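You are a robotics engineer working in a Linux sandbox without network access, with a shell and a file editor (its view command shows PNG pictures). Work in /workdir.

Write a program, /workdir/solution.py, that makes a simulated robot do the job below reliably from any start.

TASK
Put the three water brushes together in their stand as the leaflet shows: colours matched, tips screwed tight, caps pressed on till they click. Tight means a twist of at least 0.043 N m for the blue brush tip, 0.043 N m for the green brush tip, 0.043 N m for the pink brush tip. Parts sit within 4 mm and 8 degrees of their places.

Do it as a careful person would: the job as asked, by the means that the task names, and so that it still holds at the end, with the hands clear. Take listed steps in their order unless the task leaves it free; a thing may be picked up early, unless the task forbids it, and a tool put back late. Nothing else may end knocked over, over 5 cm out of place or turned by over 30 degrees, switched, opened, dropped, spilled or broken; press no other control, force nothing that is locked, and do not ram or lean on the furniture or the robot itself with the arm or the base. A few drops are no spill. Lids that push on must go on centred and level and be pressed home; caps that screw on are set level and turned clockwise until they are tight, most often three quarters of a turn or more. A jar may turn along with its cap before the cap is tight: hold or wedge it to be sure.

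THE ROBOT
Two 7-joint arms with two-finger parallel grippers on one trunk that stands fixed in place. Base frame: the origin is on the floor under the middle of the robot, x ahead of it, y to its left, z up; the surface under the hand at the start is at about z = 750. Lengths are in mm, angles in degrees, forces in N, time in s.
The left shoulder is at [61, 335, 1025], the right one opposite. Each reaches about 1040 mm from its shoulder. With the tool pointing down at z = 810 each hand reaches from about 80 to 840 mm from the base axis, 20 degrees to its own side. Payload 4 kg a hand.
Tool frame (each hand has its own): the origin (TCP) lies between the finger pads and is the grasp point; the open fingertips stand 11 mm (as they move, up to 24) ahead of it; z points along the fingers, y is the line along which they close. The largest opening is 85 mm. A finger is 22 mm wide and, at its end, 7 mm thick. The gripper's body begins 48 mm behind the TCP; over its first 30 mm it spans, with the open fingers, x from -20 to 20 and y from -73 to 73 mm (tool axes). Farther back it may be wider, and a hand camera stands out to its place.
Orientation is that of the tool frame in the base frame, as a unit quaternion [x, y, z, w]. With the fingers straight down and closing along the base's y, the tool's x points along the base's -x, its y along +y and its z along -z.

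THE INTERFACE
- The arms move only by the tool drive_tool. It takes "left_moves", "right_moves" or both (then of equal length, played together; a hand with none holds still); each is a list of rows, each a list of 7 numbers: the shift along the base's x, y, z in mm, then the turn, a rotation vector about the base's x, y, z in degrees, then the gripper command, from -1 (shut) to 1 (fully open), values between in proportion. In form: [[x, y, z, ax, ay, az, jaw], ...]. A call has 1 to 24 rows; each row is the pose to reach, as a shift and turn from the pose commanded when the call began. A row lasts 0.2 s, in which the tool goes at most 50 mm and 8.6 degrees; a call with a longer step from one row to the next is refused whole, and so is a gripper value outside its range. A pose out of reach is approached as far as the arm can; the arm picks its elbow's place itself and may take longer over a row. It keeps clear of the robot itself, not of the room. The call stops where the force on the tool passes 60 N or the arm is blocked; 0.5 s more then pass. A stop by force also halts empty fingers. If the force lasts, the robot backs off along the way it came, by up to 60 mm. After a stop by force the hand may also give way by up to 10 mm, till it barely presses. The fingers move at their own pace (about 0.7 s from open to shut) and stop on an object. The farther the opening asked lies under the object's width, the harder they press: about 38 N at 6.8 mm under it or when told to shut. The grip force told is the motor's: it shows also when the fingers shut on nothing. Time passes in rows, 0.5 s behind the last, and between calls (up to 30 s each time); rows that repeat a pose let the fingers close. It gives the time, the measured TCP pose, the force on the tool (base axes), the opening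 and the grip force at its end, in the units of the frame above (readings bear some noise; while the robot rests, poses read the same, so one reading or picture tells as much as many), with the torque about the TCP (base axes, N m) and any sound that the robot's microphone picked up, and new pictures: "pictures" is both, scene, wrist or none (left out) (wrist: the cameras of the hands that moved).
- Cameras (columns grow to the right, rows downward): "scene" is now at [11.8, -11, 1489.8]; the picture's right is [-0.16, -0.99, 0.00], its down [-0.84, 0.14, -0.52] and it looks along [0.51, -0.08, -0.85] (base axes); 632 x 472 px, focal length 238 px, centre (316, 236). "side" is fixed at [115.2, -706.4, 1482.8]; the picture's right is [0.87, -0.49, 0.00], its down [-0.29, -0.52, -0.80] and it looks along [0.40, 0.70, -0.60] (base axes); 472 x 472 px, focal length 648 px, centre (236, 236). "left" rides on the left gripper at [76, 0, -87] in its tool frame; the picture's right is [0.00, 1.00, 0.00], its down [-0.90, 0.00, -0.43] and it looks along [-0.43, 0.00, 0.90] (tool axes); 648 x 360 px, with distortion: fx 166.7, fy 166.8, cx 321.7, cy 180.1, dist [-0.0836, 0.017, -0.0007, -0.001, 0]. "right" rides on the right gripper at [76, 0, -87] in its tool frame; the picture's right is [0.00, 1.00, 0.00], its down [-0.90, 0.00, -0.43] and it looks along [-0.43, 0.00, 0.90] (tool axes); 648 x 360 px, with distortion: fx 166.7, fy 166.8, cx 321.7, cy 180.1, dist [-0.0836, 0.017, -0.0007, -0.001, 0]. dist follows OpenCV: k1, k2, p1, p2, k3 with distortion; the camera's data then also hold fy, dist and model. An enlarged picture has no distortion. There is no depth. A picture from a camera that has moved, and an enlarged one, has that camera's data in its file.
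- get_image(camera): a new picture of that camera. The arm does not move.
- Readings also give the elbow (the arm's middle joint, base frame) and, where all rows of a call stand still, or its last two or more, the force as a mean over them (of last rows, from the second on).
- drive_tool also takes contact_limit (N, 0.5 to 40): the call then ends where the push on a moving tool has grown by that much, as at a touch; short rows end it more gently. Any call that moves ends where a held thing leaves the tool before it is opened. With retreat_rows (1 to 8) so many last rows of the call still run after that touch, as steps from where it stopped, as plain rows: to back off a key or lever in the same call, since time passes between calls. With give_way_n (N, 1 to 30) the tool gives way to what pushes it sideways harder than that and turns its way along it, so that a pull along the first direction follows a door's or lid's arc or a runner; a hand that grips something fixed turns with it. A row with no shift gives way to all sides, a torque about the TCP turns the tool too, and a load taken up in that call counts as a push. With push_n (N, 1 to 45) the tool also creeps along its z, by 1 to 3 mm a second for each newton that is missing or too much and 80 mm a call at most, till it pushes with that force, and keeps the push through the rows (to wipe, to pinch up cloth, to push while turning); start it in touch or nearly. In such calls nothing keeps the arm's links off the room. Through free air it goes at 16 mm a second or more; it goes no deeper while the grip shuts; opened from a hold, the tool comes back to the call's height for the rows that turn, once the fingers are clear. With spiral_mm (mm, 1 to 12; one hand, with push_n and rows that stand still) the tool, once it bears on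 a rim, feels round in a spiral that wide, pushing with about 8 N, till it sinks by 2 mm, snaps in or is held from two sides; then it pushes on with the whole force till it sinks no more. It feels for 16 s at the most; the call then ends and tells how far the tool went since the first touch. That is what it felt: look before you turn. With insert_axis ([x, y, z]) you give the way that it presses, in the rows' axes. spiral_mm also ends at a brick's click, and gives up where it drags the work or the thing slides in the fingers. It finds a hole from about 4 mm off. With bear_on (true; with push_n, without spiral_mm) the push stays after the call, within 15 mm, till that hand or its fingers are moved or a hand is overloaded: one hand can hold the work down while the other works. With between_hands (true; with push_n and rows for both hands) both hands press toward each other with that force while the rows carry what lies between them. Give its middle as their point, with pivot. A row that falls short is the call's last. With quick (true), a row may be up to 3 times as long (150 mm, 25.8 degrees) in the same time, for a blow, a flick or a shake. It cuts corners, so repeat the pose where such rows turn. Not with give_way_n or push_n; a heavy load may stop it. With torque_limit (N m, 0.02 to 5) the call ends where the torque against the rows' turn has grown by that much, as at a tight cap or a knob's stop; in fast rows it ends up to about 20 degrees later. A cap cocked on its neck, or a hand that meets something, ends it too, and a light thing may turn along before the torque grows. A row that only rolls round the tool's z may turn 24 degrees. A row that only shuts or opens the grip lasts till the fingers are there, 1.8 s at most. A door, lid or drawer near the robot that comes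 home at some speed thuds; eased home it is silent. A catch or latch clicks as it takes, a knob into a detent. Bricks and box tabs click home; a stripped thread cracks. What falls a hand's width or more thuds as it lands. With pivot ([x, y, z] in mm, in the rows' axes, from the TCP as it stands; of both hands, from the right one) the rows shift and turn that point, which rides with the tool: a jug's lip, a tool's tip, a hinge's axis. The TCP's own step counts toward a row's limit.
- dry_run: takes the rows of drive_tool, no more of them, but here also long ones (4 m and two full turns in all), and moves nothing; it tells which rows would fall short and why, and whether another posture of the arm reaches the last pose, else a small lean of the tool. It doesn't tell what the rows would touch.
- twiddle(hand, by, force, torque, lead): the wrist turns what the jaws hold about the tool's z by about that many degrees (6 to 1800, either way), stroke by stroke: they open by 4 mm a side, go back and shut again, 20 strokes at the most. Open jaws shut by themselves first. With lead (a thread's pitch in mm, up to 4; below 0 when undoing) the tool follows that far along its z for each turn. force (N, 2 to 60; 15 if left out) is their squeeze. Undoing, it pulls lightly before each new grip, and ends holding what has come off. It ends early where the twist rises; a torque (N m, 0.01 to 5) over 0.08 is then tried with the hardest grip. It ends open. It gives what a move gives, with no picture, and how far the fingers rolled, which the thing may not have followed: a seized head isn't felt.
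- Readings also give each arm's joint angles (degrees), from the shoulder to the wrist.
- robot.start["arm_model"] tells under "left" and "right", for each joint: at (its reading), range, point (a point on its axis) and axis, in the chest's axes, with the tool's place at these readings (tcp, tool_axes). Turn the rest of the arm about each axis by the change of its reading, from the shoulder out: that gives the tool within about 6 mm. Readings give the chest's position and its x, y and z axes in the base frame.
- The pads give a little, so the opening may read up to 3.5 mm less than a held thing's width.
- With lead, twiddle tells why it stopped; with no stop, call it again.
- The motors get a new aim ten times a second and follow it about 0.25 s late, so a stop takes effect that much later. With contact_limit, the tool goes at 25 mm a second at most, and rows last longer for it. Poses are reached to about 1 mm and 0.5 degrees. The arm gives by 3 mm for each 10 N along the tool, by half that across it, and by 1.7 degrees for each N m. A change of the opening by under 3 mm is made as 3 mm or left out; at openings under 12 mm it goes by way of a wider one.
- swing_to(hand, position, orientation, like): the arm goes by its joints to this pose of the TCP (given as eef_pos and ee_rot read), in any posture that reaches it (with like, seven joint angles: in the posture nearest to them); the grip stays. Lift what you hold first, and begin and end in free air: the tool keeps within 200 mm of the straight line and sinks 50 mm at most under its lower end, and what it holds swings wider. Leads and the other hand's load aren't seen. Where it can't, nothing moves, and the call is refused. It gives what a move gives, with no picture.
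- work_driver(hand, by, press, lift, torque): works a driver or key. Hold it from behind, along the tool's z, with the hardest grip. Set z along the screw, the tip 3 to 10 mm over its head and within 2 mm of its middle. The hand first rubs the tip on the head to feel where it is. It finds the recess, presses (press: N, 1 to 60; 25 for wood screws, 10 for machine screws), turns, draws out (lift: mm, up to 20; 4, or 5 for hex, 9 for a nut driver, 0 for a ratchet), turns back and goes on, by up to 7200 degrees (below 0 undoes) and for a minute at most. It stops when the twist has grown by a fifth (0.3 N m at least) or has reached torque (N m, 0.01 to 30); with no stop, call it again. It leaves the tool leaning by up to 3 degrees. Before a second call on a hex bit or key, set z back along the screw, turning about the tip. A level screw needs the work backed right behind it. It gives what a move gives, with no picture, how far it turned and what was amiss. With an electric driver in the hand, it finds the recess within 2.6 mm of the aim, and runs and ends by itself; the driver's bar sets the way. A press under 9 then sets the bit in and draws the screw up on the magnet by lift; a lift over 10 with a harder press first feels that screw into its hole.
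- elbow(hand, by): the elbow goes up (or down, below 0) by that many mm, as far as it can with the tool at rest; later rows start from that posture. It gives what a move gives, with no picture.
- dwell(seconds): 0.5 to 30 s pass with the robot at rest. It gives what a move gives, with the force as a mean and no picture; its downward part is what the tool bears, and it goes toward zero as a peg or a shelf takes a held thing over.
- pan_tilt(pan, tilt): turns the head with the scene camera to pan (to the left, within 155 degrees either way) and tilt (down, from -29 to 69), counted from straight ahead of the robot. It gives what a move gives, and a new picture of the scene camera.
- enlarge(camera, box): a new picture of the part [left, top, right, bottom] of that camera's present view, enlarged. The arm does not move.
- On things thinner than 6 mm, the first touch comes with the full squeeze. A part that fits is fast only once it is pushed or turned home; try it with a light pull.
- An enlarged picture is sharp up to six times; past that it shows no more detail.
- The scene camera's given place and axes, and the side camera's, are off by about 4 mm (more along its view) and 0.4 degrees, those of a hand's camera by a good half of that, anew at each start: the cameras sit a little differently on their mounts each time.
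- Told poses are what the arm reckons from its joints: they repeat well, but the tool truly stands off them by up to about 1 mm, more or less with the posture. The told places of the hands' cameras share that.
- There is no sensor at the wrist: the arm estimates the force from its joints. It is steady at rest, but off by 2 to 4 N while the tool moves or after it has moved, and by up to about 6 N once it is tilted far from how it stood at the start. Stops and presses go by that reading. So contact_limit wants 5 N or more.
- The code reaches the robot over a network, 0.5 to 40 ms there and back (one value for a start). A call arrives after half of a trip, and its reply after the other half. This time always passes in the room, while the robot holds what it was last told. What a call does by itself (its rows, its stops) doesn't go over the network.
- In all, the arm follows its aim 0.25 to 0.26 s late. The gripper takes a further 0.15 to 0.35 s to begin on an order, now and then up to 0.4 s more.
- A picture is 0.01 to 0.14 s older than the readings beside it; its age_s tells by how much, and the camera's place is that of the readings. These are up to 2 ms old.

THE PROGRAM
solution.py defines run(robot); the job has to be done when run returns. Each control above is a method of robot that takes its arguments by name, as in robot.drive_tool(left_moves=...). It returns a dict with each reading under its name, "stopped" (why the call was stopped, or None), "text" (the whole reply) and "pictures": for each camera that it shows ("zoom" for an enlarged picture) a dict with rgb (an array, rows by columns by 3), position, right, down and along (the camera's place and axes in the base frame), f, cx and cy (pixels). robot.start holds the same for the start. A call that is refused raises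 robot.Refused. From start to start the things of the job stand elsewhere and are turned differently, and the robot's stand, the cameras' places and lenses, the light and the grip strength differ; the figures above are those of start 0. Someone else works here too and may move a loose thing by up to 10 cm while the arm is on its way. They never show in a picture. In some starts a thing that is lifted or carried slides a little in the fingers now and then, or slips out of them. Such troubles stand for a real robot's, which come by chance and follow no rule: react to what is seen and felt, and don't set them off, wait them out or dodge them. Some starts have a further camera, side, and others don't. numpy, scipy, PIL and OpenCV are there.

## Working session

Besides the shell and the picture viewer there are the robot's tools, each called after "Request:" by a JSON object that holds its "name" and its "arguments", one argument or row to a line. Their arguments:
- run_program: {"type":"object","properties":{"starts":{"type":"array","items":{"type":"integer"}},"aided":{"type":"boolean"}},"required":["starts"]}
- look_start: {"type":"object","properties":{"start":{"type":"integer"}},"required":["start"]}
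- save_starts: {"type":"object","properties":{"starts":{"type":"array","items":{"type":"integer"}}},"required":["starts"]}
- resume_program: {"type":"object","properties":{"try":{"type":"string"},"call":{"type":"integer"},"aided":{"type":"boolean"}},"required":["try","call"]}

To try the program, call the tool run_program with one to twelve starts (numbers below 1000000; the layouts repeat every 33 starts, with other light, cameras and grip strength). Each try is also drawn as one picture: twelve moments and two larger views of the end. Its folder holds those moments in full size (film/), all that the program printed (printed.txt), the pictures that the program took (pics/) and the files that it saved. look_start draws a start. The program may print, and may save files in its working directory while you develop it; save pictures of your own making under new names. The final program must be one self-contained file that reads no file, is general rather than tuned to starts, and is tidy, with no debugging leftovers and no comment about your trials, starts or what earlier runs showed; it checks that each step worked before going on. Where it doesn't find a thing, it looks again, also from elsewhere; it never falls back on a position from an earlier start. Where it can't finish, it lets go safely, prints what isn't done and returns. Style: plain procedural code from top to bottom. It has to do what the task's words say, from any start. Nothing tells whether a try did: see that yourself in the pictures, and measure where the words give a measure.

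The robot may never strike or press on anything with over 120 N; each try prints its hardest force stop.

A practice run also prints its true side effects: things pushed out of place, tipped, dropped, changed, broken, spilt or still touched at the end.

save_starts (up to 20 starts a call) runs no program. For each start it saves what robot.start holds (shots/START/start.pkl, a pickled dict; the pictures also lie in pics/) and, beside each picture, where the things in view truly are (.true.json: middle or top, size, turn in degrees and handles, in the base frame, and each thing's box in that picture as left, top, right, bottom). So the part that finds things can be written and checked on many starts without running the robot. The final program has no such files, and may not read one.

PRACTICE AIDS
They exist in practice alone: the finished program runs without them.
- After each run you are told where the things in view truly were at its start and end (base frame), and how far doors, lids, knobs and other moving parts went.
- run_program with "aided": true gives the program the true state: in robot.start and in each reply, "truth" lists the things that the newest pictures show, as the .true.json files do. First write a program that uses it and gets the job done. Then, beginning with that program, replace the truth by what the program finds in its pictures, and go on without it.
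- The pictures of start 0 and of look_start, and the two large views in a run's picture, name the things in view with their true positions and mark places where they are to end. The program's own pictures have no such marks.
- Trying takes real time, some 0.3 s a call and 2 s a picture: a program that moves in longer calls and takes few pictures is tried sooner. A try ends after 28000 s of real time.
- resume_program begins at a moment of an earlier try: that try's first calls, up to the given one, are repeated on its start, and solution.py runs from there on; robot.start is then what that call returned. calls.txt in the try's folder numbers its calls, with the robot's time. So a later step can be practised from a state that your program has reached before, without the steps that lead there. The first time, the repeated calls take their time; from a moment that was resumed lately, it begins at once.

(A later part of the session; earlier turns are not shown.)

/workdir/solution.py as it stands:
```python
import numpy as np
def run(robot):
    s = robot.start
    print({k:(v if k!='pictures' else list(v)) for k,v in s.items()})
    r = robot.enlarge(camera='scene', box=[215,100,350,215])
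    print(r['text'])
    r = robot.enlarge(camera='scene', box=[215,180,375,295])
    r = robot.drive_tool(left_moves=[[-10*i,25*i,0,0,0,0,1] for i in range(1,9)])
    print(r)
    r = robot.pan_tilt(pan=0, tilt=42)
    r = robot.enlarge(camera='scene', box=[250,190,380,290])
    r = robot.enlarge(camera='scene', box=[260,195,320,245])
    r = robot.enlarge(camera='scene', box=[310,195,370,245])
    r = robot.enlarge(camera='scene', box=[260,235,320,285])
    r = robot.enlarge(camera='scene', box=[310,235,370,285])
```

View /workdir/runs/002_start0/pics/005_zoom.png

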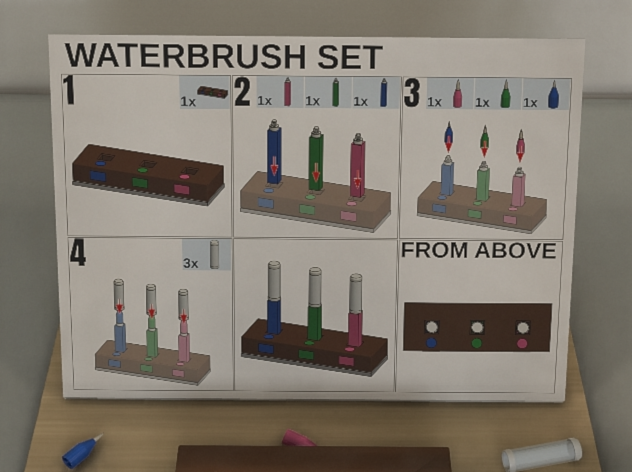

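View /workdir/runs/002_start0/pics/002_zoom.png

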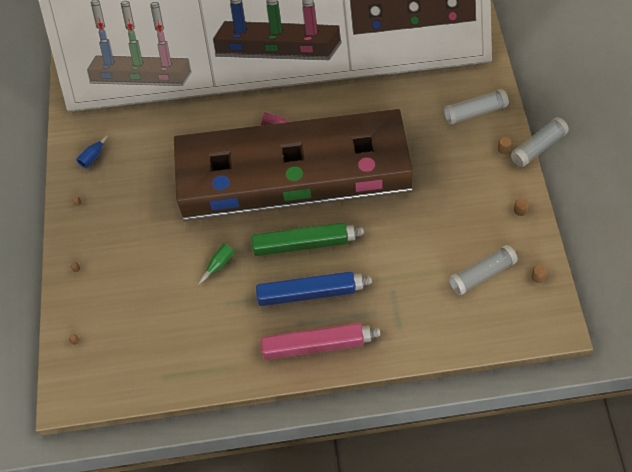

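View /workdir/runs/002_start0/film.png

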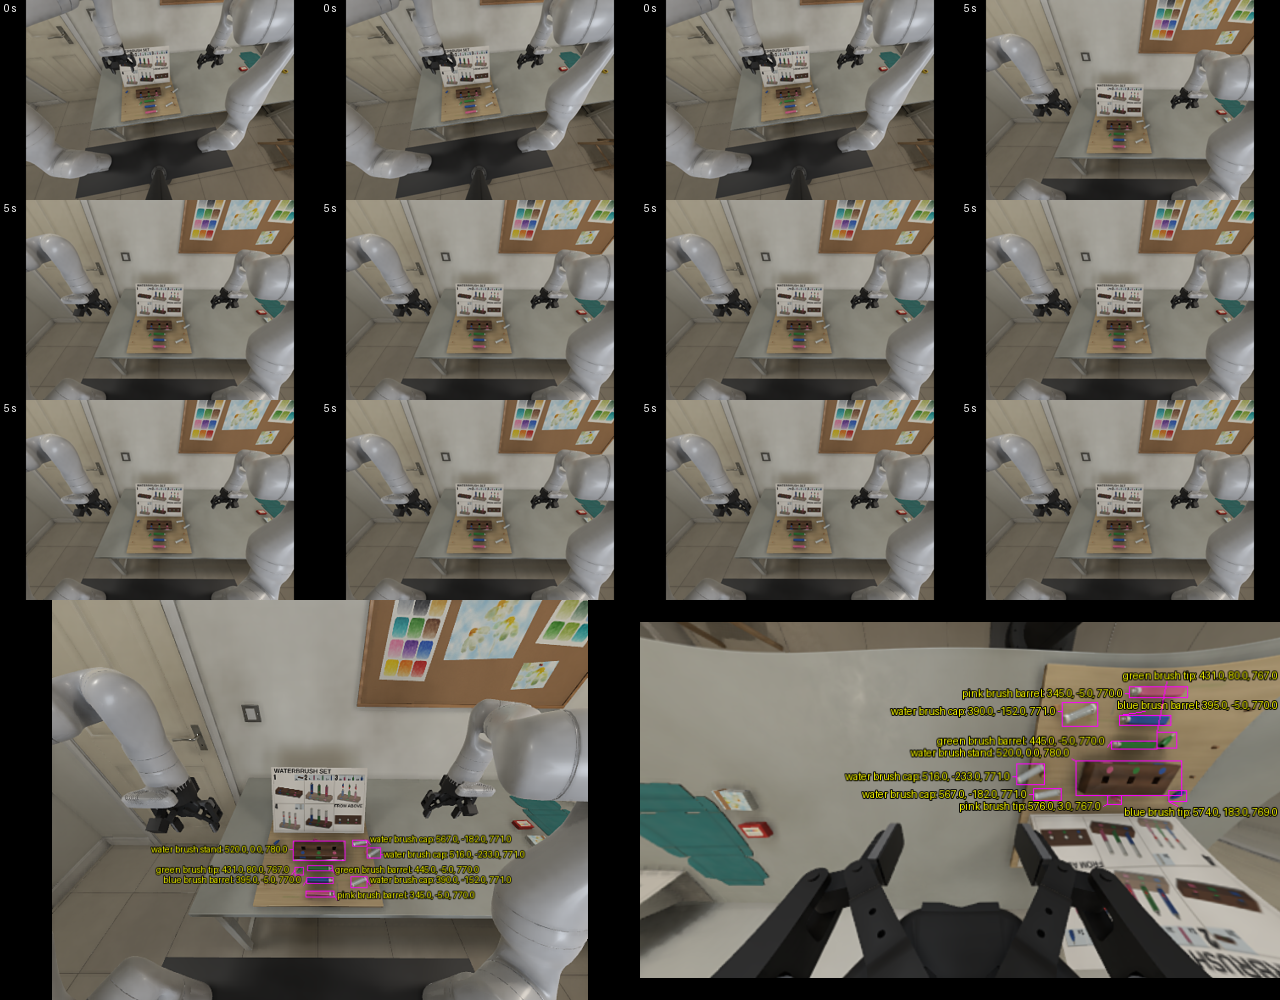

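```bash
cd /workdir; cat > lay.py <<'EOF'
import json,glob,pickle,sys
for s in sorted(int(p.split('/')[1]) for p in glob.glob('shots/*')):
    T={}
    for f in glob.glob(f'shots/{s}/pics/*.true.json'):
        for t in json.load(open(f))['things']:
            T[(t['name'],tuple(t['centre']))]=t
    st=pickle.load(open(f'shots/{s}/start.pkl','rb'))
    print('== start',s,list(st['pictures']),st['left_eef_pos'],st['right_eef_pos'],st['chest position'],st['head pan, tilt'],st['left_ee_rot'],st['right_ee_rot'])
    for k,t in sorted(T.items()):
        print('  ',t['name'].replace('water brush ','').replace('brush ',''),[int(v) for v in t['centre']],[int(v) for v in t['size']],t['yaw'],t['tilt'])
EOF
python3 lay.py
```

```text
== start 0 ['scene', 'right', 'left', 'side'] [446.0, 112.5, 1110.2] [485.9, -396.4, 1039.9] [-0.1, 0.0, 1024.8] [-9.2, 58.7] [0.0, 1.0, 0.0, 0.0] [0.0, 1.0, -0.001, 0.001]
   blue barrel [395, -5, 770] [16, 16, 99] 89.0 90
   blue tip [574, 183, 769] [13, 13, 39] 48.0 91
   green barrel [445, -5, 770] [16, 16, 99] 89.0 90
   green tip [431, 80, 767] [13, 13, 43] -176.0 102
   leaflet [722, 0, 895] [420, 193, 265] -90.0 0
   pink barrel [345, -5, 770] [16, 16, 99] 89.0 90
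   pink tip [576, 3, 767] [13, 13, 46] -56.0 101
   cap [390, -152, 771] [19, 18, 61] 24.0 90
   cap [516, -233, 771] [19, 18, 61] -147.0 90
   cap [567, -182, 771] [19, 18, 61] 13.0 90
   drawing board [565, 0, 762] [460, 520, 24] -90.0 0
   stand [520, 0, 780] [210, 72, 36] -90.0 0
== start 1 ['scene', 'right', 'left', 'side'] [491.9, 229.3, 1022.6] [427.5, -168.5, 1112.3] [-0.2, -0.0, 1024.7] [2.5, 62.5] [-0.001, 1.0, 0.0, -0.002] [-0.001, 1.0, 0.0, 0.0]
   blue barrel [345, 96, 770] [16, 16, 99] 90.0 90
   blue tip [360, 331, 769] [13, 13, 39] 146.0 91
   green barrel [395, 96, 770] [16, 16, 99] 90.0 90
   green tip [268, 139, 768] [13, 13, 43] 90.0 103
   leaflet [672, 100, 895] [420, 193, 265] -90.0 0
   pink barrel [295, 96, 770] [16, 16, 99] 90.0 90
   pink tip [524, 278, 768] [13, 13, 46] -170.0 101
   cap [322, 15, 771] [19, 18, 61] -80.0 90
   cap [363, -104, 771] [19, 18, 61] -34.0 90
   cap [404, -37, 771] [19, 18, 61] -108.0 90
   drawing board [515, 100, 762] [460, 520, 24] -90.0 0
   stand [479, 103, 780] [210, 72, 36] -77.0 0
== start 2 ['scene', 'right', 'left', 'side'] [435.2, 148.5, 1059.2] [527.8, -338.9, 1018.5] [0.0, -0.1, 1024.7] [2.3, 56.5] [-0.001, 1.0, 0.0, 0.0] [0.0, 1.0, 0.0, 0.001]
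   blue barrel [295, 46, 770] [16, 16, 99] 90.0 90
   blue tip [245, 148, 769] [13, 13, 39] -153.0 91
   green barrel [345, 46, 770] [16, 16, 99] 90.0 90
   green tip [285, 144, 767] [13, 13, 43] 18.0 102
   leaflet [622, 50, 895] [420, 193, 265] -90.0 0
   pink barrel [245, 46, 770] [16, 16, 99] 90.0 90
   pink tip [425, 190, 767] [13, 13, 46] 38.0 101
   cap [312, -99, 771] [19, 18, 61] 174.0 90
   cap [362, -212, 759] [19, 18, 61] 131.0 90
   cap [487, -149, 771] [19, 18, 61] -42.0 90
   drawing board [465, 50, 762] [460, 520, 24] -90.0 0
   stand [439, 3, 780] [210, 72, 36] 84.0 0
== start 3 ['scene', 'right', 'left', 'side'] [451.9, 303.3, 1092.1] [448.8, -99.8, 1103.1] [0.1, -0.0, 1024.9] [12.9, 62.7] [-0.002, 1.0, 0.001, 0.002] [-0.001, 1.0, 0.001, 0.001]
   blue barrel [295, 146, 770] [16, 16, 99] 91.0 90
   blue tip [449, 320, 769] [13, 13, 39] 34.0 91
   green barrel [345, 146, 770] [16, 16, 99] 91.0 90
   green tip [373, 182, 767] [13, 13, 43] -67.0 102
   leaflet [622, 150, 895] [420, 193, 265] -90.0 0
   pink barrel [245, 146, 770] [16, 16, 99] 91.0 90
   pink tip [248, 257, 767] [13, 13, 46] 134.0 101
   cap [251, -29, 771] [19, 18, 61] -20.0 90
   cap [454, -25, 771] [19, 18, 61] 98.0 90
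   cap [547, -124, 759] [19, 18, 61] -36.0 90
   drawing board [465, 150, 762] [460, 520, 24] -90.0 0
   stand [450, 167, 780] [210, 72, 36] 95.0 0
== start 4 ['scene', 'right', 'left', 'side'] [531.1, 453.5, 1022.1] [373.7, -45.7, 1078.9] [-0.0, 0.2, 1024.8] [39.5, 65.4] [0.0, 1.0, 0.0, 0.0] [0.0, 1.0, 0.001, 0.001]
   blue barrel [345, 145, 770] [16, 16, 99] 89.0 90
   blue tip [554, 273, 769] [13, 13, 39] -20.0 91
   green barrel [395, 145, 770] [16, 16, 99] 89.0 90
   green tip [235, 305, 756] [13, 13, 43] -10.0 91
   leaflet [672, 150, 895] [420, 193, 265] -90.0 0
   pink barrel [295, 145, 770] [16, 16, 99] 89.0 90
   pink tip [371, 242, 768] [13, 13, 46] 142.0 101
   cap [314, 56, 771] [19, 18, 61] 53.0 90
   cap [377, 67, 771] [19, 18, 61] 36.0 90
   cap [458, 11, 771] [19, 18, 61] -112.0 90
   drawing board [515, 150, 762] [460, 520, 24] -90.0 0
   stand [470, 150, 780] [210, 72, 36] -90.0 0
== start 5 ['scene', 'right', 'left', 'side'] [463.3, 382.1, 1040.7] [455.0, -66.0, 1061.2] [0.1, 0.0, 1024.8] [14.6, 65.0] [-0.001, 1.0, 0.0, 0.001] [-0.001, 1.0, 0.0, 0.001]
   blue barrel [295, 195, 770] [16, 16, 99] 89.0 90
   blue tip [209, 318, 769] [13, 13, 39] -93.0 91
   green barrel [345, 195, 770] [16, 16, 99] 89.0 90
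   green tip [260, 70, 768] [13, 13, 43] -130.0 103
   leaflet [622, 200, 895] [420, 193, 265] -90.0 0
   pink barrel [245, 195, 770] [16, 16, 99] 89.0 90
   pink tip [426, 415, 768] [13, 13, 46] -179.0 101
   cap [458, -25, 771] [19, 18, 61] 91.0 90
   cap [489, 217, 771] [19, 18, 61] -156.0 90
   cap [498, 80, 771] [19, 18, 61] -28.0 90
   drawing board [465, 200, 762] [460, 520, 24] -90.0 0
   stand [419, 172, 780] [210, 72, 36] 91.0 0
== start 6 ['scene', 'right', 'left', 'side'] [434.0, 151.8, 1093.1] [451.9, -302.2, 1107.1] [0.2, 0.1, 1024.8] [-1.1, 62.5] [0.0, 1.0, 0.0, 0.0] [0.0, 1.0, 0.0, 0.001]
   blue barrel [345, -4, 770] [16, 16, 99] 89.0 90
   blue tip [375, 153, 769] [13, 13, 39] 6.0 91
   green barrel [395, -4, 770] [16, 16, 99] 89.0 90
   green tip [347, -103, 767] [13, 13, 43] -89.0 102
   leaflet [672, 0, 895] [420, 193, 265] -90.0 0
   pink barrel [295, -4, 770] [16, 16, 99] 89.0 90
   pink tip [268, 122, 767] [13, 13, 46] 164.0 101
   cap [310, -102, 771] [19, 18, 61] 67.0 90
   cap [400, -122, 771] [19, 18, 61] -114.0 90
   cap [537, -152, 771] [19, 18, 61] -62.0 90
   drawing board [515, 0, 762] [460, 520, 24] -90.0 0
   stand [470, 0, 780] [210, 72, 36] -90.0 0
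== start 7 ['scene', 'right', 'left', 'side'] [487.6, 241.9, 1012.9] [515.0, -173.5, 1013.4] [0.2, 0.0, 1024.8] [-6.7, 58.6] [-0.002, 1.0, -0.001, 0.001] [0.0, 1.0, 0.0, 0.0]
   blue barrel [395, 96, 770] [16, 16, 99] 89.0 90
   blue tip [306, 68, 769] [13, 13, 39] -150.0 91
   green barrel [445, 96, 770] [16, 16, 99] 89.0 90
   green tip [342, 174, 768] [13, 13, 43] 157.0 103
   leaflet [722, 100, 895] [420, 193, 265] -90.0 0
   pink barrel [345, 96, 770] [16, 16, 99] 89.0 90
   pink tip [386, 173, 768] [13, 13, 46] -94.0 101
   cap [351, -44, 771] [19, 18, 61] -143.0 90
   cap [371, 12, 771] [19, 18, 61] -47.0 90
   cap [561, -118, 771] [19, 18, 61] -14.0 90
   drawing board [565, 100, 762] [460, 520, 24] -90.0 0
   stand [520, 100, 780] [210, 72, 36] -90.0 0
== start 8 ['scene', 'right', 'left', 'side'] [458.4, 563.7, 1079.1] [375.0, 34.5, 1033.8] [0.0, 0.1, 1024.7] [39.2, 64.4] [0.0, 1.0, 0.0, 0.0] [0.0, 1.0, 0.0, 0.001]
   blue barrel [345, 195, 770] [16, 16, 99] 89.0 90
   blue tip [428, 333, 769] [13, 13, 39] -9.0 91
   green barrel [395, 195, 770] [16, 16, 99] 89.0 90
   green tip [377, 390, 768] [13, 13, 43] -103.0 103
   leaflet [672, 200, 895] [420, 193, 265] -90.0 0
   pink barrel [295, 195, 770] [16, 16, 99] 89.0 90
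   pink tip [472, 443, 755] [13, 13, 46] 136.0 101
   cap [258, 235, 771] [19, 18, 61] 16.0 90
   cap [355, 117, 771] [19, 18, 61] -89.0 90
   cap [551, 105, 771] [19, 18, 61] 150.0 90
   drawing board [515, 200, 762] [460, 520, 24] -90.0 0
   stand [470, 200, 780] [210, 72, 36] -90.0 0
== start 9 ['scene', 'right', 'left', 'side'] [480.2, 254.4, 1030.3] [448.9, -101.4, 1110.3] [0.3, -0.1, 1025.0] [7.0, 57.8] [0.0, 1.0, 0.0, 0.0] [0.0, 1.0, 0.0, 0.001]
   blue barrel [345, 96, 770] [16, 16, 99] 90.0 90
   blue tip [541, 230, 769] [13, 13, 39] 20.0 91
   green barrel [395, 96, 770] [16, 16, 99] 90.0 90
   green tip [327, -24, 768] [13, 13, 43] 150.0 103
   leaflet [672, 100, 895] [420, 193, 265] -90.0 0
   pink barrel [295, 96, 770] [16, 16, 99] 90.0 90
   pink tip [305, 249, 768] [13, 13, 46] -46.0 101
   cap [339, 21, 771] [19, 18, 61] 36.0 90
   cap [345, -129, 771] [19, 18, 61] 129.0 90
   cap [425, 234, 771] [19, 18, 61] 128.0 90
   drawing board [515, 100, 762] [460, 520, 24] -90.0 0
   stand [488, 88, 780] [210, 72, 36] -70.0 0
== start 10 ['scene', 'right', 'left', 'side'] [453.7, 298.4, 1081.3] [446.9, -109.8, 1098.7] [-0.1, -0.1, 1024.8] [16.9, 56.3] [0.0, 1.0, 0.0, 0.0] [0.001, 1.0, 0.001, 0.001]
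   blue barrel [395, 146, 770] [16, 16, 99] 91.0 90
   blue tip [339, 384, 769] [13, 13, 39] -13.0 91
   green barrel [445, 146, 770] [16, 16, 99] 91.0 90
   green tip [459, 304, 767] [13, 13, 43] 160.0 102
   leaflet [722, 150, 895] [420, 193, 265] -90.0 0
   pink barrel [345, 146, 770] [16, 16, 99] 91.0 90
   pink tip [586, 361, 767] [13, 13, 46] 139.0 101
   cap [309, 150, 771] [19, 18, 61] 45.0 90
   cap [513, -139, 759] [19, 18, 61] -97.0 90
   cap [574, -22, 771] [19, 18, 61] 52.0 90
   drawing board [565, 150, 762] [460, 520, 24] -90.0 0
   stand [545, 180, 780] [210, 72, 36] -99.0 0
== start 11 ['scene', 'right', 'left', 'side'] [437.9, 140.8, 1087.5] [497.2, -219.9, 1031.4] [0.0, 0.2, 1024.9] [0.5, 46.2] [0.0, 1.0, 0.0, 0.0] [0.0, 1.0, 0.0, 0.0]
   blue barrel [601, -42, 770] [16, 16, 99] 135.0 90
   blue tip [745, 105, 769] [13, 13, 39] -36.0 91
   green barrel [636, -7, 770] [16, 16, 99] 135.0 90
   green tip [373, 36, 755] [13, 13, 43] -114.0 102
   pink barrel [565, -77, 770] [16, 16, 99] 135.0 90
   pink tip [434, 17, 768] [13, 13, 46] 131.0 101
   cap [517, 35, 771] [19, 18, 61] -149.0 90
   cap [713, -59, 771] [19, 18, 61] 178.0 90
   cap [828, -41, 771] [19, 18, 61] -27.0 90
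   drawing board [718, 81, 762] [460, 520, 24] -45.0 0
   stand [704, 50, 780] [210, 72, 36] -50.0 0
== start 12 ['scene', 'right', 'left', 'side'] [376.0, 24.3, 1012.6] [473.6, -345.3, 1111.8] [0.0, 0.1, 1024.8] [-2.2, 62.2] [0.0, 1.0, -0.001, 0.0] [0.0, 1.0, 0.0, 0.001]
   blue barrel [345, -4, 770] [16, 16, 99] 89.0 90
   blue tip [361, 137, 769] [13, 13, 39] 97.0 91
   green barrel [395, -4, 770] [16, 16, 99] 89.0 90
   green tip [276, -89, 767] [13, 13, 43] 119.0 102
   leaflet [672, 0, 895] [420, 193, 265] -90.0 0
   pink barrel [295, -4, 770] [16, 16, 99] 89.0 90
   pink tip [537, 242, 755] [13, 13, 46] 50.0 101
   cap [267, -207, 771] [19, 18, 61] -96.0 90
   cap [312, -170, 771] [19, 18, 61] 61.0 90
   cap [473, -153, 771] [19, 18, 61] 132.0 90
   drawing board [515, 0, 762] [460, 520, 24] -90.0 0
   stand [470, 0, 780] [210, 72, 36] -90.0 0
== start 13 ['scene', 'right', 'left', 'side'] [448.6, 100.8, 1065.3] [490.9, -389.9, 1025.4] [0.1, -0.1, 1024.7] [-2.8, 63.3] [0.0, 1.0, 0.0, 0.0] [-0.001, 1.0, -0.001, 0.001]
   blue barrel [295, -5, 770] [16, 16, 99] 90.0 90
   blue tip [491, 243, 756] [13, 13, 39] 172.0 91
   green barrel [345, -5, 770] [16, 16, 99] 90.0 90
   green tip [298, 66, 768] [13, 13, 43] -180.0 103
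   leaflet [622, 0, 895] [420, 193, 265] -90.0 0
   pink barrel [245, -5, 770] [16, 16, 99] 90.0 90
   pink tip [350, -98, 768] [13, 13, 46] 85.0 101
   cap [272, -111, 771] [19, 18, 61] 146.0 90
   cap [462, -168, 771] [19, 18, 61] -155.0 90
   cap [468, -231, 771] [19, 18, 61] -155.0 90
   drawing board [465, 0, 762] [460, 520, 24] -90.0 0
   stand [436, 7, 780] [210, 72, 36] 100.0 0
== start 14 ['scene', 'right', 'left', 'side'] [417.7, 191.7, 1085.9] [509.7, -188.6, 1043.8] [-0.2, -0.0, 1024.8] [-12.8, 63.5] [0.0, 1.0, 0.0, 0.0] [0.0, 1.0, 0.0, 0.0]
   blue barrel [295, 45, 770] [16, 16, 99] 89.0 90
   blue tip [212, 106, 769] [13, 13, 39] 51.0 91
   green barrel [345, 45, 770] [16, 16, 99] 89.0 90
   green tip [293, -56, 767] [13, 13, 43] -160.0 102
   leaflet [622, 50, 895] [420, 193, 265] -90.0 0
   pink barrel [245, 45, 770] [16, 16, 99] 89.0 90
   pink tip [343, -30, 767] [13, 13, 46] 104.0 101
   cap [226, -161, 771] [19, 18, 61] -18.0 90
   cap [455, -92, 771] [19, 18, 61] 55.0 90
   cap [482, 11, 771] [19, 18, 61] -16.0 90
   drawing board [465, 50, 762] [460, 520, 24] -90.0 0
   stand [420, 50, 780] [210, 72, 36] -90.0 0
== start 15 ['scene', 'right', 'left', 'side'] [456.5, 53.9, 1018.9] [467.6, -278.3, 1080.9] [0.0, -0.1, 1024.8] [-0.8, 55.5] [0.0, 1.0, 0.0, 0.0] [0.0, 1.0, 0.001, 0.001]
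   blue barrel [445, -4, 770] [16, 16, 99] 92.0 90
   blue tip [367, 209, 769] [13, 13, 39] -75.0 91
   green barrel [495, -4, 770] [16, 16, 99] 92.0 90
   green tip [572, 259, 756] [13, 13, 43] 104.0 91
   leaflet [772, 0, 895] [420, 193, 265] -90.0 0
   pink barrel [395, -4, 770] [16, 16, 99] 92.0 90
   pink tip [574, 139, 767] [13, 13, 46] -92.0 101
   cap [376, -264, 759] [19, 18, 61] 38.0 90
   cap [588, -225, 771] [19, 18, 61] -54.0 90
   cap [668, -244, 759] [19, 18, 61] -91.0 90
   drawing board [615, 0, 762] [460, 520, 24] -90.0 0
   stand [614, -7, 780] [210, 72, 36] 93.0 0
== start 16 ['scene', 'right', 'left', 'side'] [454.4, 298.4, 1064.4] [453.3, -73.2, 1047.6] [-0.1, 0.0, 1024.9] [13.5, 60.0] [-0.001, 1.0, 0.0, 0.0] [0.001, 1.0, -0.001, 0.001]
   blue barrel [345, 146, 770] [16, 16, 99] 89.0 90
   blue tip [383, 262, 769] [13, 13, 39] -9.0 91
   green barrel [395, 146, 770] [16, 16, 99] 89.0 90
   green tip [405, 307, 767] [13, 13, 43] 150.0 102
   leaflet [672, 150, 895] [420, 193, 265] -90.0 0
   pink barrel [295, 146, 770] [16, 16, 99] 89.0 90
   pink tip [448, 297, 767] [13, 13, 46] -90.0 101
   cap [372, 26, 771] [19, 18, 61] -31.0 90
   cap [438, 12, 771] [19, 18, 61] -78.0 90
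   cap [513, 19, 771] [19, 18, 61] 59.0 90
   drawing board [515, 150, 762] [460, 520, 24] -90.0 0
   stand [470, 150, 780] [210, 72, 36] -90.0 0
== start 17 ['scene', 'right', 'left', 'side'] [438.7, 137.1, 1119.6] [434.4, -150.1, 1062.4] [0.1, -0.2, 1024.7] [7.3, 61.2] [-0.001, 1.0, 0.0, 0.002] [0.0, 1.0, 0.0, 0.0]
   blue barrel [345, 46, 770] [16, 16, 99] 89.0 90
   blue tip [298, 278, 769] [13, 13, 39] -151.0 91
   green barrel [395, 46, 770] [16, 16, 99] 89.0 90
   green tip [294, 150, 767] [13, 13, 43] 115.0 102
   leaflet [672, 50, 895] [420, 193, 265] -90.0 0
   pink barrel [295, 46, 770] [16, 16, 99] 89.0 90
   pink tip [507, 246, 767] [13, 13, 46] 179.0 101
   cap [342, 182, 771] [19, 18, 61] -55.0 90
   cap [487, -160, 771] [19, 18, 61] -32.0 90
   cap [521, -206, 759] [19, 18, 61] -84.0 90
   drawing board [515, 50, 762] [460, 520, 24] -90.0 0
   stand [470, 50, 780] [210, 72, 36] -90.0 0
== start 18 ['scene', 'right', 'left', 'side'] [489.4, 236.1, 1030.1] [476.2, -261.7, 1033.7] [-0.1, -0.0, 1024.8] [21.0, 59.3] [-0.001, 1.0, 0.0, 0.0] [0.0, 1.0, 0.0, 0.0]
   blue barrel [395, 46, 770] [16, 16, 99] 89.0 90
   blue tip [431, 292, 761] [13, 13, 39] 127.0 76
   green barrel [445, 46, 770] [16, 16, 99] 89.0 90
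   green tip [596, 212, 767] [13, 13, 43] -31.0 102
   leaflet [722, 50, 895] [420, 193, 265] -90.0 0
   pink barrel [345, 46, 770] [16, 16, 99] 89.0 90
   pink tip [461, 204, 767] [13, 13, 46] -157.0 101
   cap [452, -116, 771] [19, 18, 61] 57.0 90
   cap [547, -135, 771] [19, 18, 61] -108.0 90
   cap [583, 47, 771] [19, 18, 61] 143.0 90
   drawing board [565, 50, 762] [460, 520, 24] -90.0 0
   stand [520, 50, 780] [210, 72, 36] -90.0 0
== start 19 ['scene', 'right', 'left', 'side'] [449.0, 98.4, 1116.1] [509.9, -365.5, 1014.8] [0.1, -0.1, 1024.9] [2.5, 56.3] [0.0, 1.0, 0.0, 0.0] [0.0, 1.0, -0.001, 0.0]
   blue barrel [445, 45, 770] [16, 16, 99] 84.0 90
   blue tip [534, 326, 756] [13, 13, 39] -70.0 91
   green barrel [495, 45, 770] [16, 16, 99] 84.0 90
   green tip [495, 208, 767] [13, 13, 43] 160.0 102
   leaflet [772, 50, 895] [420, 193, 265] -90.0 0
   pink barrel [395, 45, 770] [16, 16, 99] 84.0 90
   pink tip [537, 261, 767] [13, 13, 46] -9.0 101
   cap [440, -219, 759] [19, 18, 61] 91.0 90
   cap [466, -161, 771] [19, 18, 61] -151.0 90
   cap [639, -210, 759] [19, 18, 61] 68.0 90
   drawing board [615, 50, 762] [460, 520, 24] -90.0 0
   stand [476, -66, 780] [210, 72, 36] 172.0 0
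```

```bash
cd /workdir; mkdir -p dev; cat > dev/mont.py <<'EOF'
import pickle,cv2,numpy as np,sys
def mont(ims,n,name):
    h=max(i.shape[0] for i in ims);w=max(i.shape[1] for i in ims)
    R=(len(ims)+n-1)//n
    M=np.zeros((R*h,n*w,3),np.uint8)
    for k,i in enumerate(ims):
        M[k//n*h:k//n*h+i.shape[0],k%n*w:k%n*w+i.shape[1]]=i
    cv2.imwrite(name,M[:,:,::-1])
if __name__=='__main__':
    for a,rng in (('a',range(0,12)),('b',range(12,20))):
        ims=[]
        for s in rng:
            st=pickle.load(open(f'shots/{s}/start.pkl','rb'))
            i=st['pictures']['side']['rgb'].copy()
            cv2.putText(i,str(s),(5,25),0,1,(255,255,0),2)
            ims.append(i)
        mont(ims,4,f'dev/m_side_{a}.png')
    for s in range(20):
        st=pickle.load(open(f'shots/{s}/start.pkl','rb'))
        print(s,[(k,p['rgb'].shape[:2],p['f'],p.get('dist')) for k,p in st['pictures'].items() if k!='side'], st['pictures']['scene']['position'])
EOF
python3 dev/mont.py
```

```text
0 [('scene', (472, 632), 238.5, None), ('right', (360, 648), 166.7, array([-0.0836,  0.017 , -0.0007, -0.001 ,  0.    ])), ('left', (360, 648), 166.7, array([-0.0836,  0.017 , -0.0007, -0.001 ,  0.    ]))] [  11.8  -11.  1489.8]
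1 [('scene', (472, 632), 289.8, None), ('right', (360, 648), 166.7, array([-0.0836,  0.017 , -0.0007, -0.001 ,  0.    ])), ('left', (360, 648), 166.7, array([-0.0836,  0.017 , -0.0007, -0.001 ,  0.    ]))] [   8.3    2.8 1485.5]
2 [('scene', (472, 632), 327.1, None), ('right', (360, 648), 166.7, array([-0.0836,  0.017 , -0.0007, -0.001 ,  0.    ])), ('left', (360, 648), 166.7, array([-0.0836,  0.017 , -0.0007, -0.001 ,  0.    ]))] [  15.2    2.8 1492.5]
3 [('scene', (472, 632), 323.5, None), ('right', (360, 648), 166.7, array([-0.0836,  0.017 , -0.0007, -0.001 ,  0.    ])), ('left', (360, 648), 166.7, array([-0.0836,  0.017 , -0.0007, -0.001 ,  0.    ]))] [   6.4   14.4 1485.1]
4 [('scene', (472, 632), 237.7, None), ('right', (360, 648), 166.7, array([-0.0836,  0.017 , -0.0007, -0.001 ,  0.    ])), ('left', (360, 648), 166.7, array([-0.0836,  0.017 , -0.0007, -0.001 ,  0.    ]))] [  -9.3   38.6 1482.2]
5 [('scene', (472, 632), 284.0, None), ('right', (360, 648), 166.7, array([-0.0836,  0.017 , -0.0007, -0.001 ,  0.    ])), ('left', (360, 648), 166.7, array([-0.0836,  0.017 , -0.0007, -0.001 ,  0.    ]))] [   3.3   15.3 1482.6]
6 [('scene', (472, 632), 297.6, None), ('right', (360, 648), 166.7, array([-0.0836,  0.017 , -0.0007, -0.001 ,  0.    ])), ('left', (360, 648), 166.7, array([-0.0836,  0.017 , -0.0007, -0.001 ,  0.    ]))] [ 8.3000e+00 -1.2000e+00  1.4854e+03]
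7 [('scene', (472, 632), 305.6, None), ('right', (360, 648), 166.7, array([-0.0836,  0.017 , -0.0007, -0.001 ,  0.    ])), ('left', (360, 648), 166.7, array([-0.0836,  0.017 , -0.0007, -0.001 ,  0.    ]))] [  12.4   -8.  1490. ]
8 [('scene', (472, 632), 236.9, None), ('right', (360, 648), 166.7, array([-0.0836,  0.017 , -0.0007, -0.001 ,  0.    ])), ('left', (360, 648), 166.7, array([-0.0836,  0.017 , -0.0007, -0.001 ,  0.    ]))] [  -8.    39.2 1483.4]
9 [('scene', (472, 632), 296.1, None), ('right', (360, 648), 166.7, array([-0.0836,  0.017 , -0.0007, -0.001 ,  0.    ])), ('left', (360, 648), 166.7, array([-0.0836,  0.017 , -0.0007, -0.001 ,  0.    ]))] [  13.2    8.6 1490.9]
10 [('scene', (472, 632), 308.0, None), ('right', (360, 648), 166.7, array([-0.0836,  0.017 , -0.0007, -0.001 ,  0.    ])), ('left', (360, 648), 166.7, array([-0.0836,  0.017 , -0.0007, -0.001 ,  0.    ]))] [  12.3   20.8 1492.8]
11 [('scene', (472, 632), 299.6, None), ('right', (360, 648), 166.7, array([-0.0836,  0.017 , -0.0007, -0.001 ,  0.    ])), ('left', (360, 648), 166.7, array([-0.0836,  0.017 , -0.0007, -0.001 ,  0.    ]))] [2.5200e+01 8.0000e-01 1.5063e+03]
12 [('scene', (472, 632), 262.1, None), ('right', (360, 648), 166.7, array([-0.0836,  0.017 , -0.0007, -0.001 ,  0.    ])), ('left', (360, 648), 166.7, array([-0.0836,  0.017 , -0.0007, -0.001 ,  0.    ]))] [   8.6   -2.4 1485.7]
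13 [('scene', (472, 632), 295.7, None), ('right', (360, 648), 166.7, array([-0.0836,  0.017 , -0.0007, -0.001 ,  0.    ])), ('left', (360, 648), 166.7, array([-0.0836,  0.017 , -0.0007, -0.001 ,  0.    ]))] [   7.2   -3.1 1484.4]
14 [('scene', (472, 632), 321.5, None), ('right', (360, 648), 166.7, array([-0.0836,  0.017 , -0.0007, -0.001 ,  0.    ])), ('left', (360, 648), 166.7, array([-0.0836,  0.017 , -0.0007, -0.001 ,  0.    ]))] [   5.5  -14.  1484.3]
15 [('scene', (472, 632), 251.0, None), ('right', (360, 648), 166.7, array([-0.0836,  0.017 , -0.0007, -0.001 ,  0.    ])), ('left', (360, 648), 166.7, array([-0.0836,  0.017 , -0.0007, -0.001 ,  0.    ]))] [ 1.6400e+01 -1.1000e+00  1.4938e+03]
16 [('scene', (472, 632), 240.3, None), ('right', (360, 648), 166.7, array([-0.0836,  0.017 , -0.0007, -0.001 ,  0.    ])), ('left', (360, 648), 166.7, array([-0.0836,  0.017 , -0.0007, -0.001 ,  0.    ]))] [   9.5   15.6 1488.3]
17 [('scene', (472, 632), 275.3, None), ('right', (360, 648), 166.7, array([-0.0836,  0.017 , -0.0007, -0.001 ,  0.    ])), ('left', (360, 648), 166.7, array([-0.0836,  0.017 , -0.0007, -0.001 ,  0.    ]))] [   9.3    8.4 1486.8]
18 [('scene', (472, 632), 295.3, None), ('right', (360, 648), 166.7, array([-0.0836,  0.017 , -0.0007, -0.001 ,  0.    ])), ('left', (360, 648), 166.7, array([-0.0836,  0.017 , -0.0007, -0.001 ,  0.    ]))] [   7.6   24.5 1489.1]
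19 [('scene', (472, 632), 255.6, None), ('right', (360, 648), 166.7, array([-0.0836,  0.017 , -0.0007, -0.001 ,  0.    ])), ('left', (360, 648), 166.7, array([-0.0836,  0.017 , -0.0007, -0.001 ,  0.    ]))] [  15.4    3.1 1492.8]
```

View /workdir/dev/m_side_a.png

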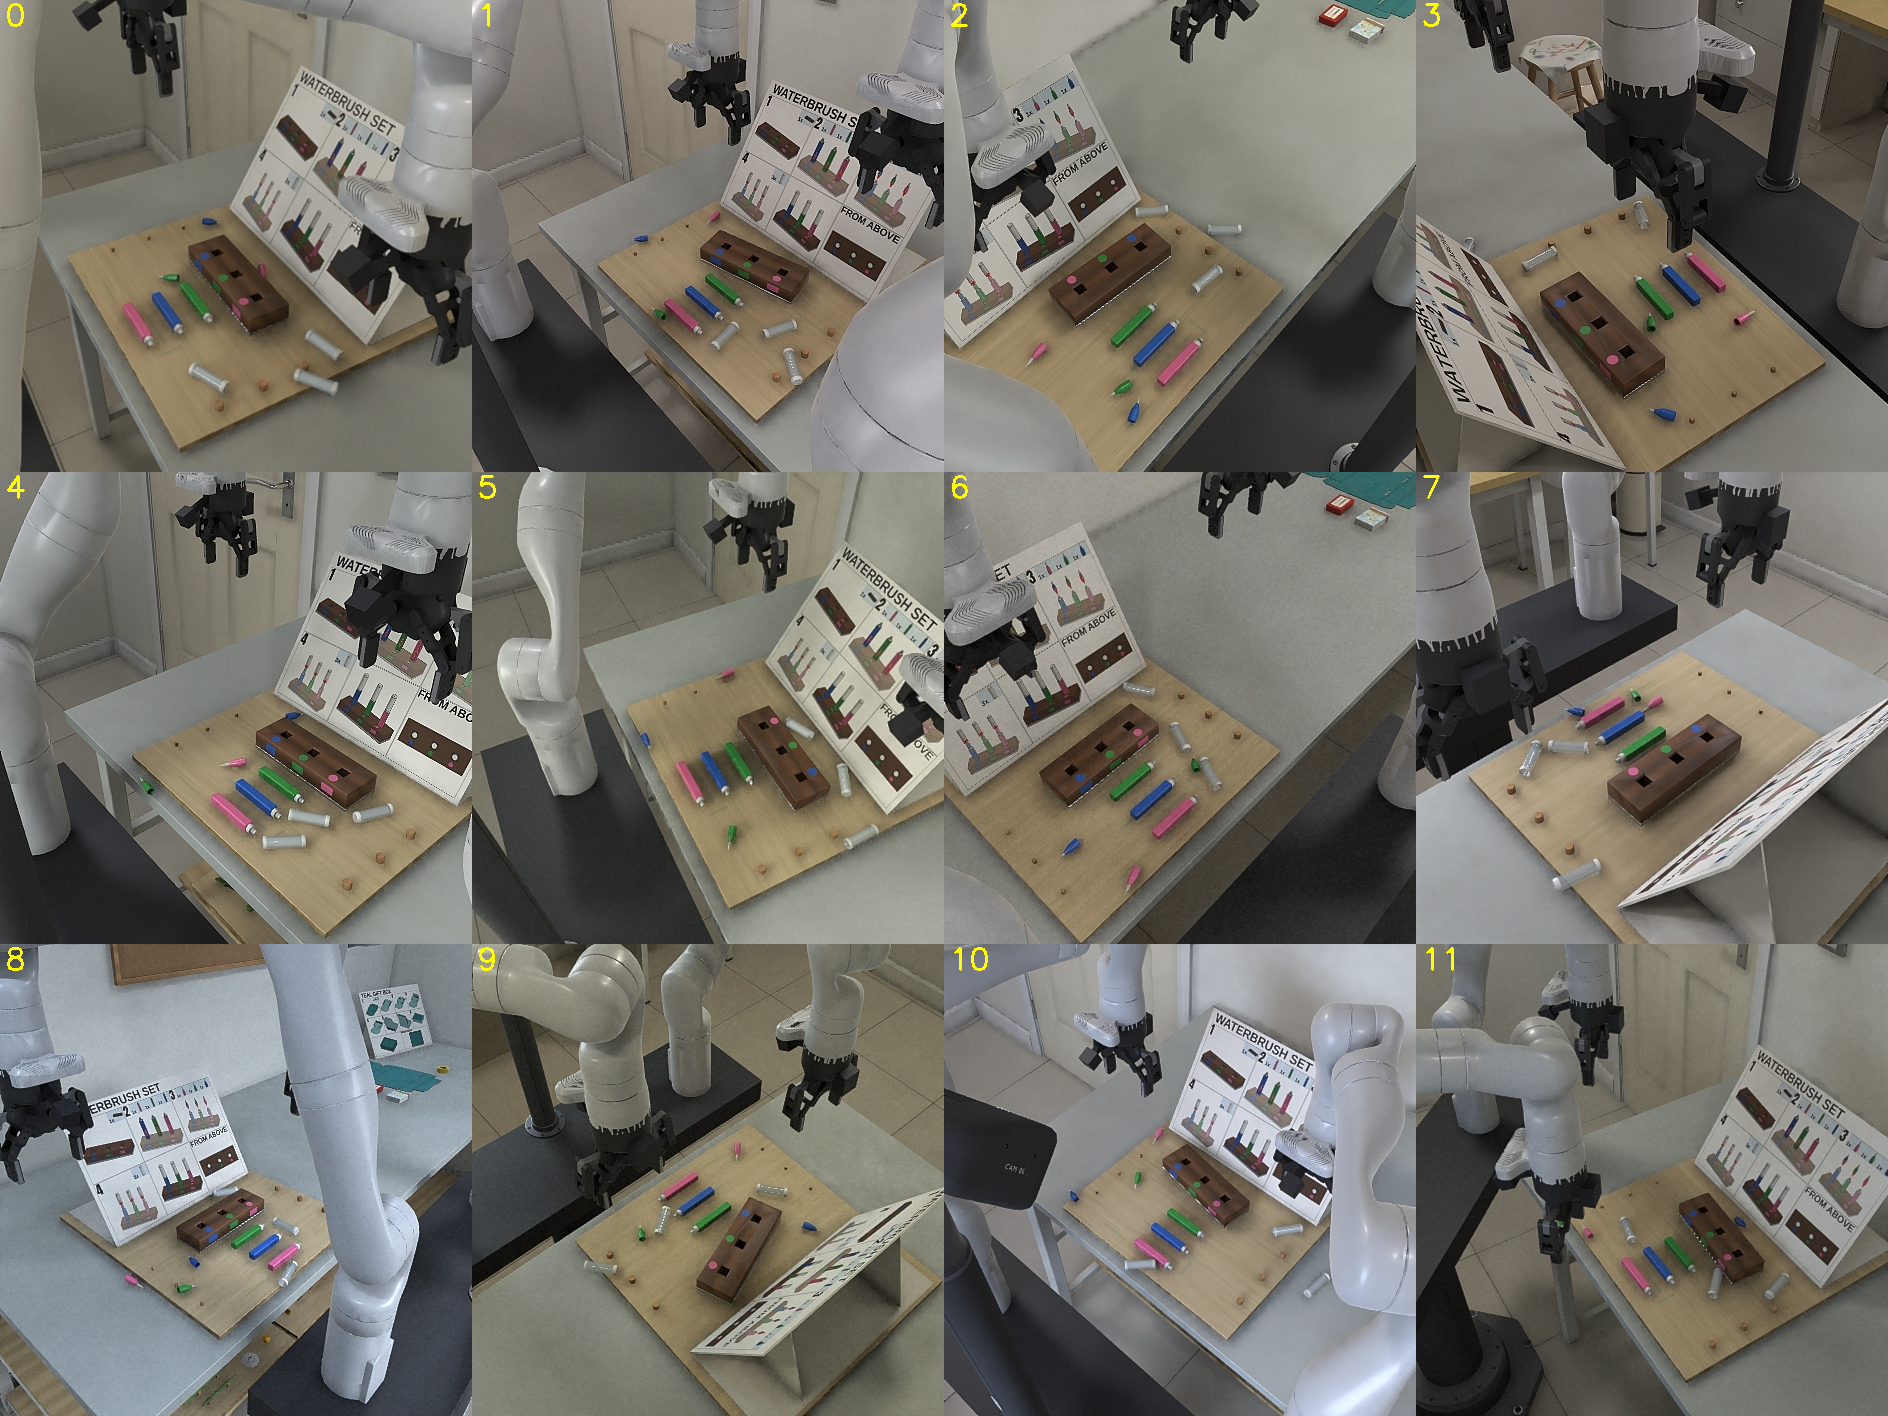

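View /workdir/dev/m_side_b.png

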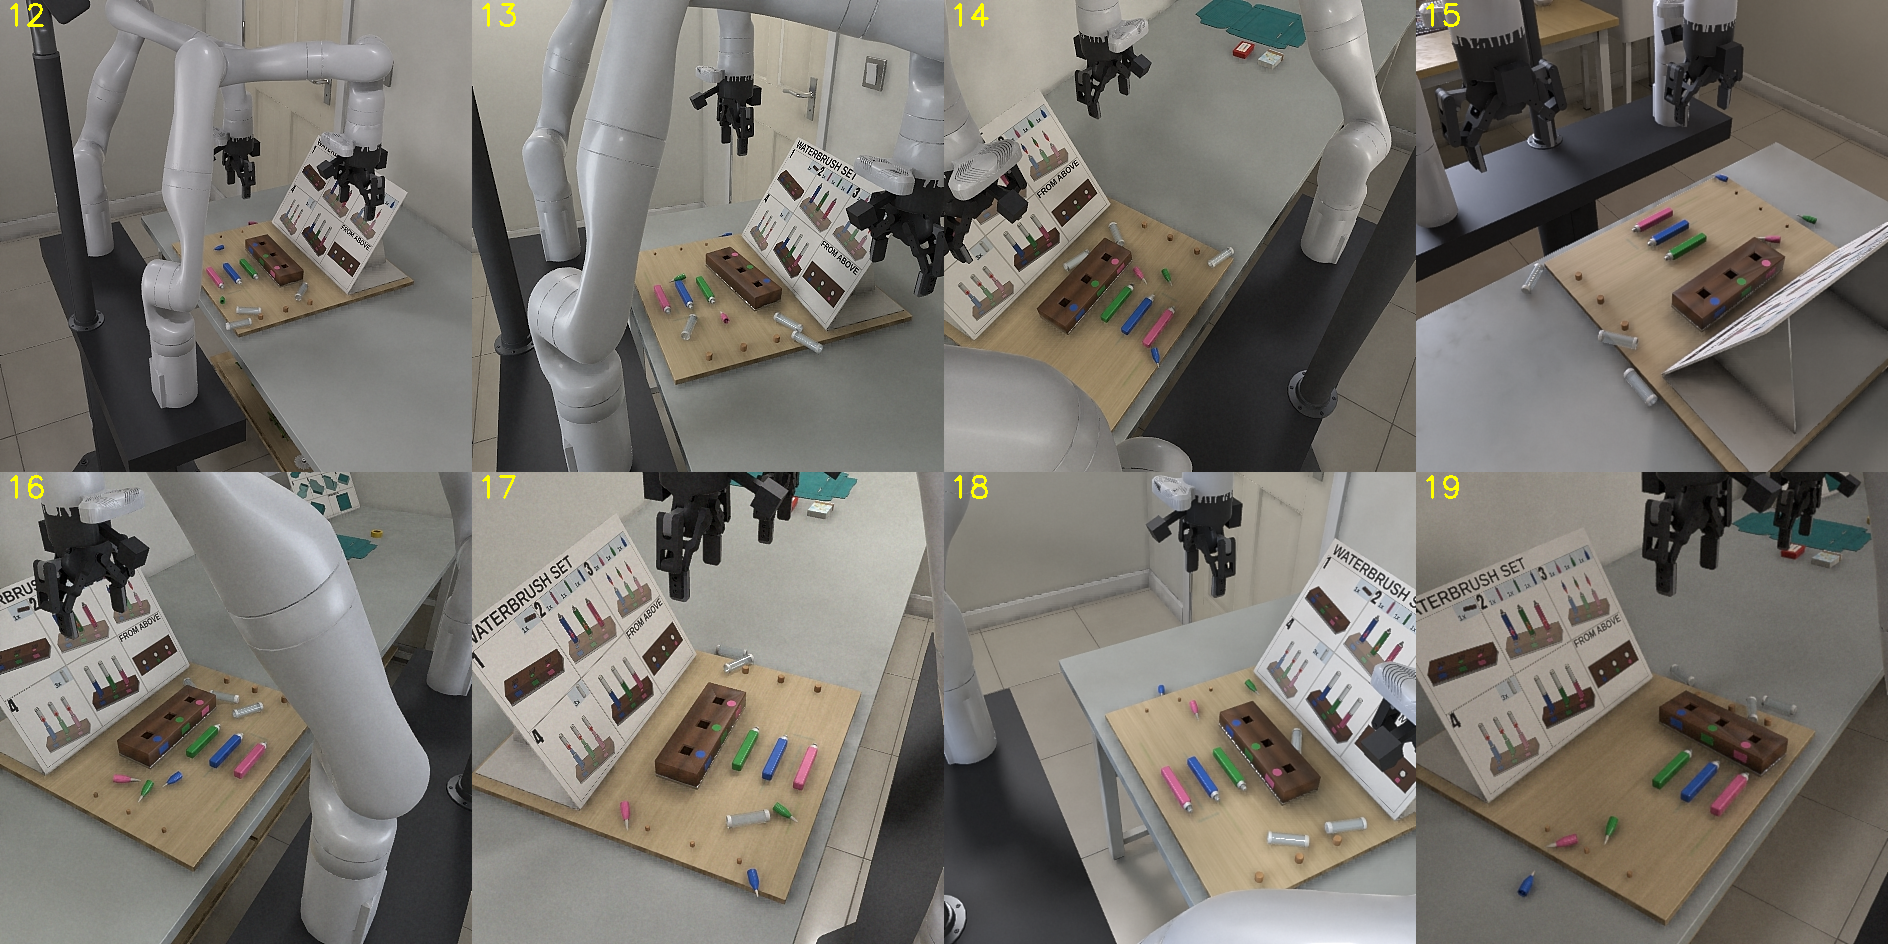

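```bash
cd /workdir; cat > dev/lib0.py <<'EOF'
import numpy as np, pickle, time
from scipy.spatial.transform import Rotation as Rot
np.set_printoptions(precision=2, suppress=True, linewidth=200)
S={}
JAW={'left':1,'right':1}
def upd(r):
    S.update({k:v for k,v in r.items() if k!='pictures'}); return r
def pose(h):
    return np.array(S[h+'_eef_pos']), Rot.from_quat(S[h+'_ee_rot']).as_matrix()
def unit(v):
    v=np.array(v,float); return v/np.linalg.norm(v)
def frame(z,x):
    z=unit(z); x=np.array(x,float); x=unit(x-z*(x@z)); return np.c_[x,np.cross(z,x),z]
def go(robot,h,p,R=None,jaw=None,step=45,**kw):
    if jaw is not None: JAW[h]=jaw
    p0,R0=pose(h)
    if R is None: R=R0
    d=np.array(p)-p0; w=Rot.from_matrix(R@R0.T).as_rotvec(degrees=True)
    n=int(max(np.linalg.norm(d)/step,np.linalg.norm(w)/8,0))+1
    calls=(n+23)//24; m=(n+calls-1)//calls
    for c in range(calls):
        rows=[[*(d/calls*(i+1)/m),*(w/calls*(i+1)/m),JAW[h]] for i in range(m)]
        r=upd(robot.drive_tool(**{h+'_moves':np.array(rows).tolist()},**kw))
        if r['stopped']: print('STOP',r['text']); break
    p1,R1=pose(h)
    print('go',h,np.array(p),'err',p1-p,Rot.from_matrix(R1@R.T).as_rotvec(degrees=True),'F',S[h+'_force'],'w',S[h+'_width'],'q',S[h+'_joint angles'],'t',S['time_s'])
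    return r
CP=np.array([76.,0,-87]); CA=unit([-0.43,0,0.903]); CD=unit([-0.903,0,-0.43]); CR=np.array([0,1.,0])
def px(h,P):
    p,R=pose(h); d=R.T@(np.array(P)-p)-CP
    x,y=d@CR/(d@CA),d@CD/(d@CA); r2=x*x+y*y; k=1-0.0836*r2+0.017*r2*r2
    return 321.7+166.7*x*k,180.1+166.8*y*k
def zoom(robot,h,P,z=6):
    u,v=px(h,P); w,hh=324/z,180/z
    r=robot.enlarge(camera=h,box=[int(u-w),int(v-hh),int(u-w)+int(2*w),int(v-hh)+int(2*hh)])
    return r['pictures']['zoom']
def look(robot,h,P,dist,along,x,z=6):
    """camera at dist from P, looking along; tool x roughly along x"""
    a=unit(along); up=np.array(x,float); up=unit(up-a*(up@a))
    Rc=np.c_[np.cross(-up,a),-up,a]
    R=Rc@np.c_[CR,CD,CA].T
    p=np.array(P)-a*dist-R@CP
    go(robot,h,p,R)
    return zoom(robot,h,P,z)
EOF
cat dev/lib0.py > solution.py; cat >> solution.py <<'EOF'
def run(robot):
    upd(robot.start)
    D=frame([0,0,-1],[-1,0,0])
    h='left'
    go(robot,h,[400,0,950],D)
    go(robot,h,[395,-40,800],D,pictures='wrist')
    for i in range(3): go(robot,h,[395,-40,800],D)
    z=zoom(robot,h,[395,-45,770]); print({k:v for k,v in z.items() if k!='rgb'},z['rgb'].shape)
    z=zoom(robot,h,[345,-45,770])
    z=zoom(robot,h,[345,-5,770],3)
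    go(robot,h,[460,80,800],D)
    z=zoom(robot,h,[431,80,767])
    go(robot,h,[460,0,860],D)
    go(robot,h,[560,0,850],D,pictures='wrist')
    z=zoom(robot,h,[520,0,798])
    z=zoom(robot,h,[520,0,798],1.5)
    z=zoom(robot,h,[576,3,767])
    go(robot,h,[420,-152,850],D)
    go(robot,h,[420,-152,805],D,pictures='wrist')
    z=zoom(robot,h,[390,-152,771],4)
    a=np.array([np.cos(np.radians(24)),np.sin(np.radians(24)),0])
    c=np.array([390,-152,771.])
    go(robot,h,[420,-152,860],D)
    look(robot,h,c-a*25,200,a+[0,0,-0.9],[0,0,1.]-a)
    look(robot,h,c+a*25,220,-a*0.5+[0,0,-0.9],-a)
EOF
```

```text
(no output)
```

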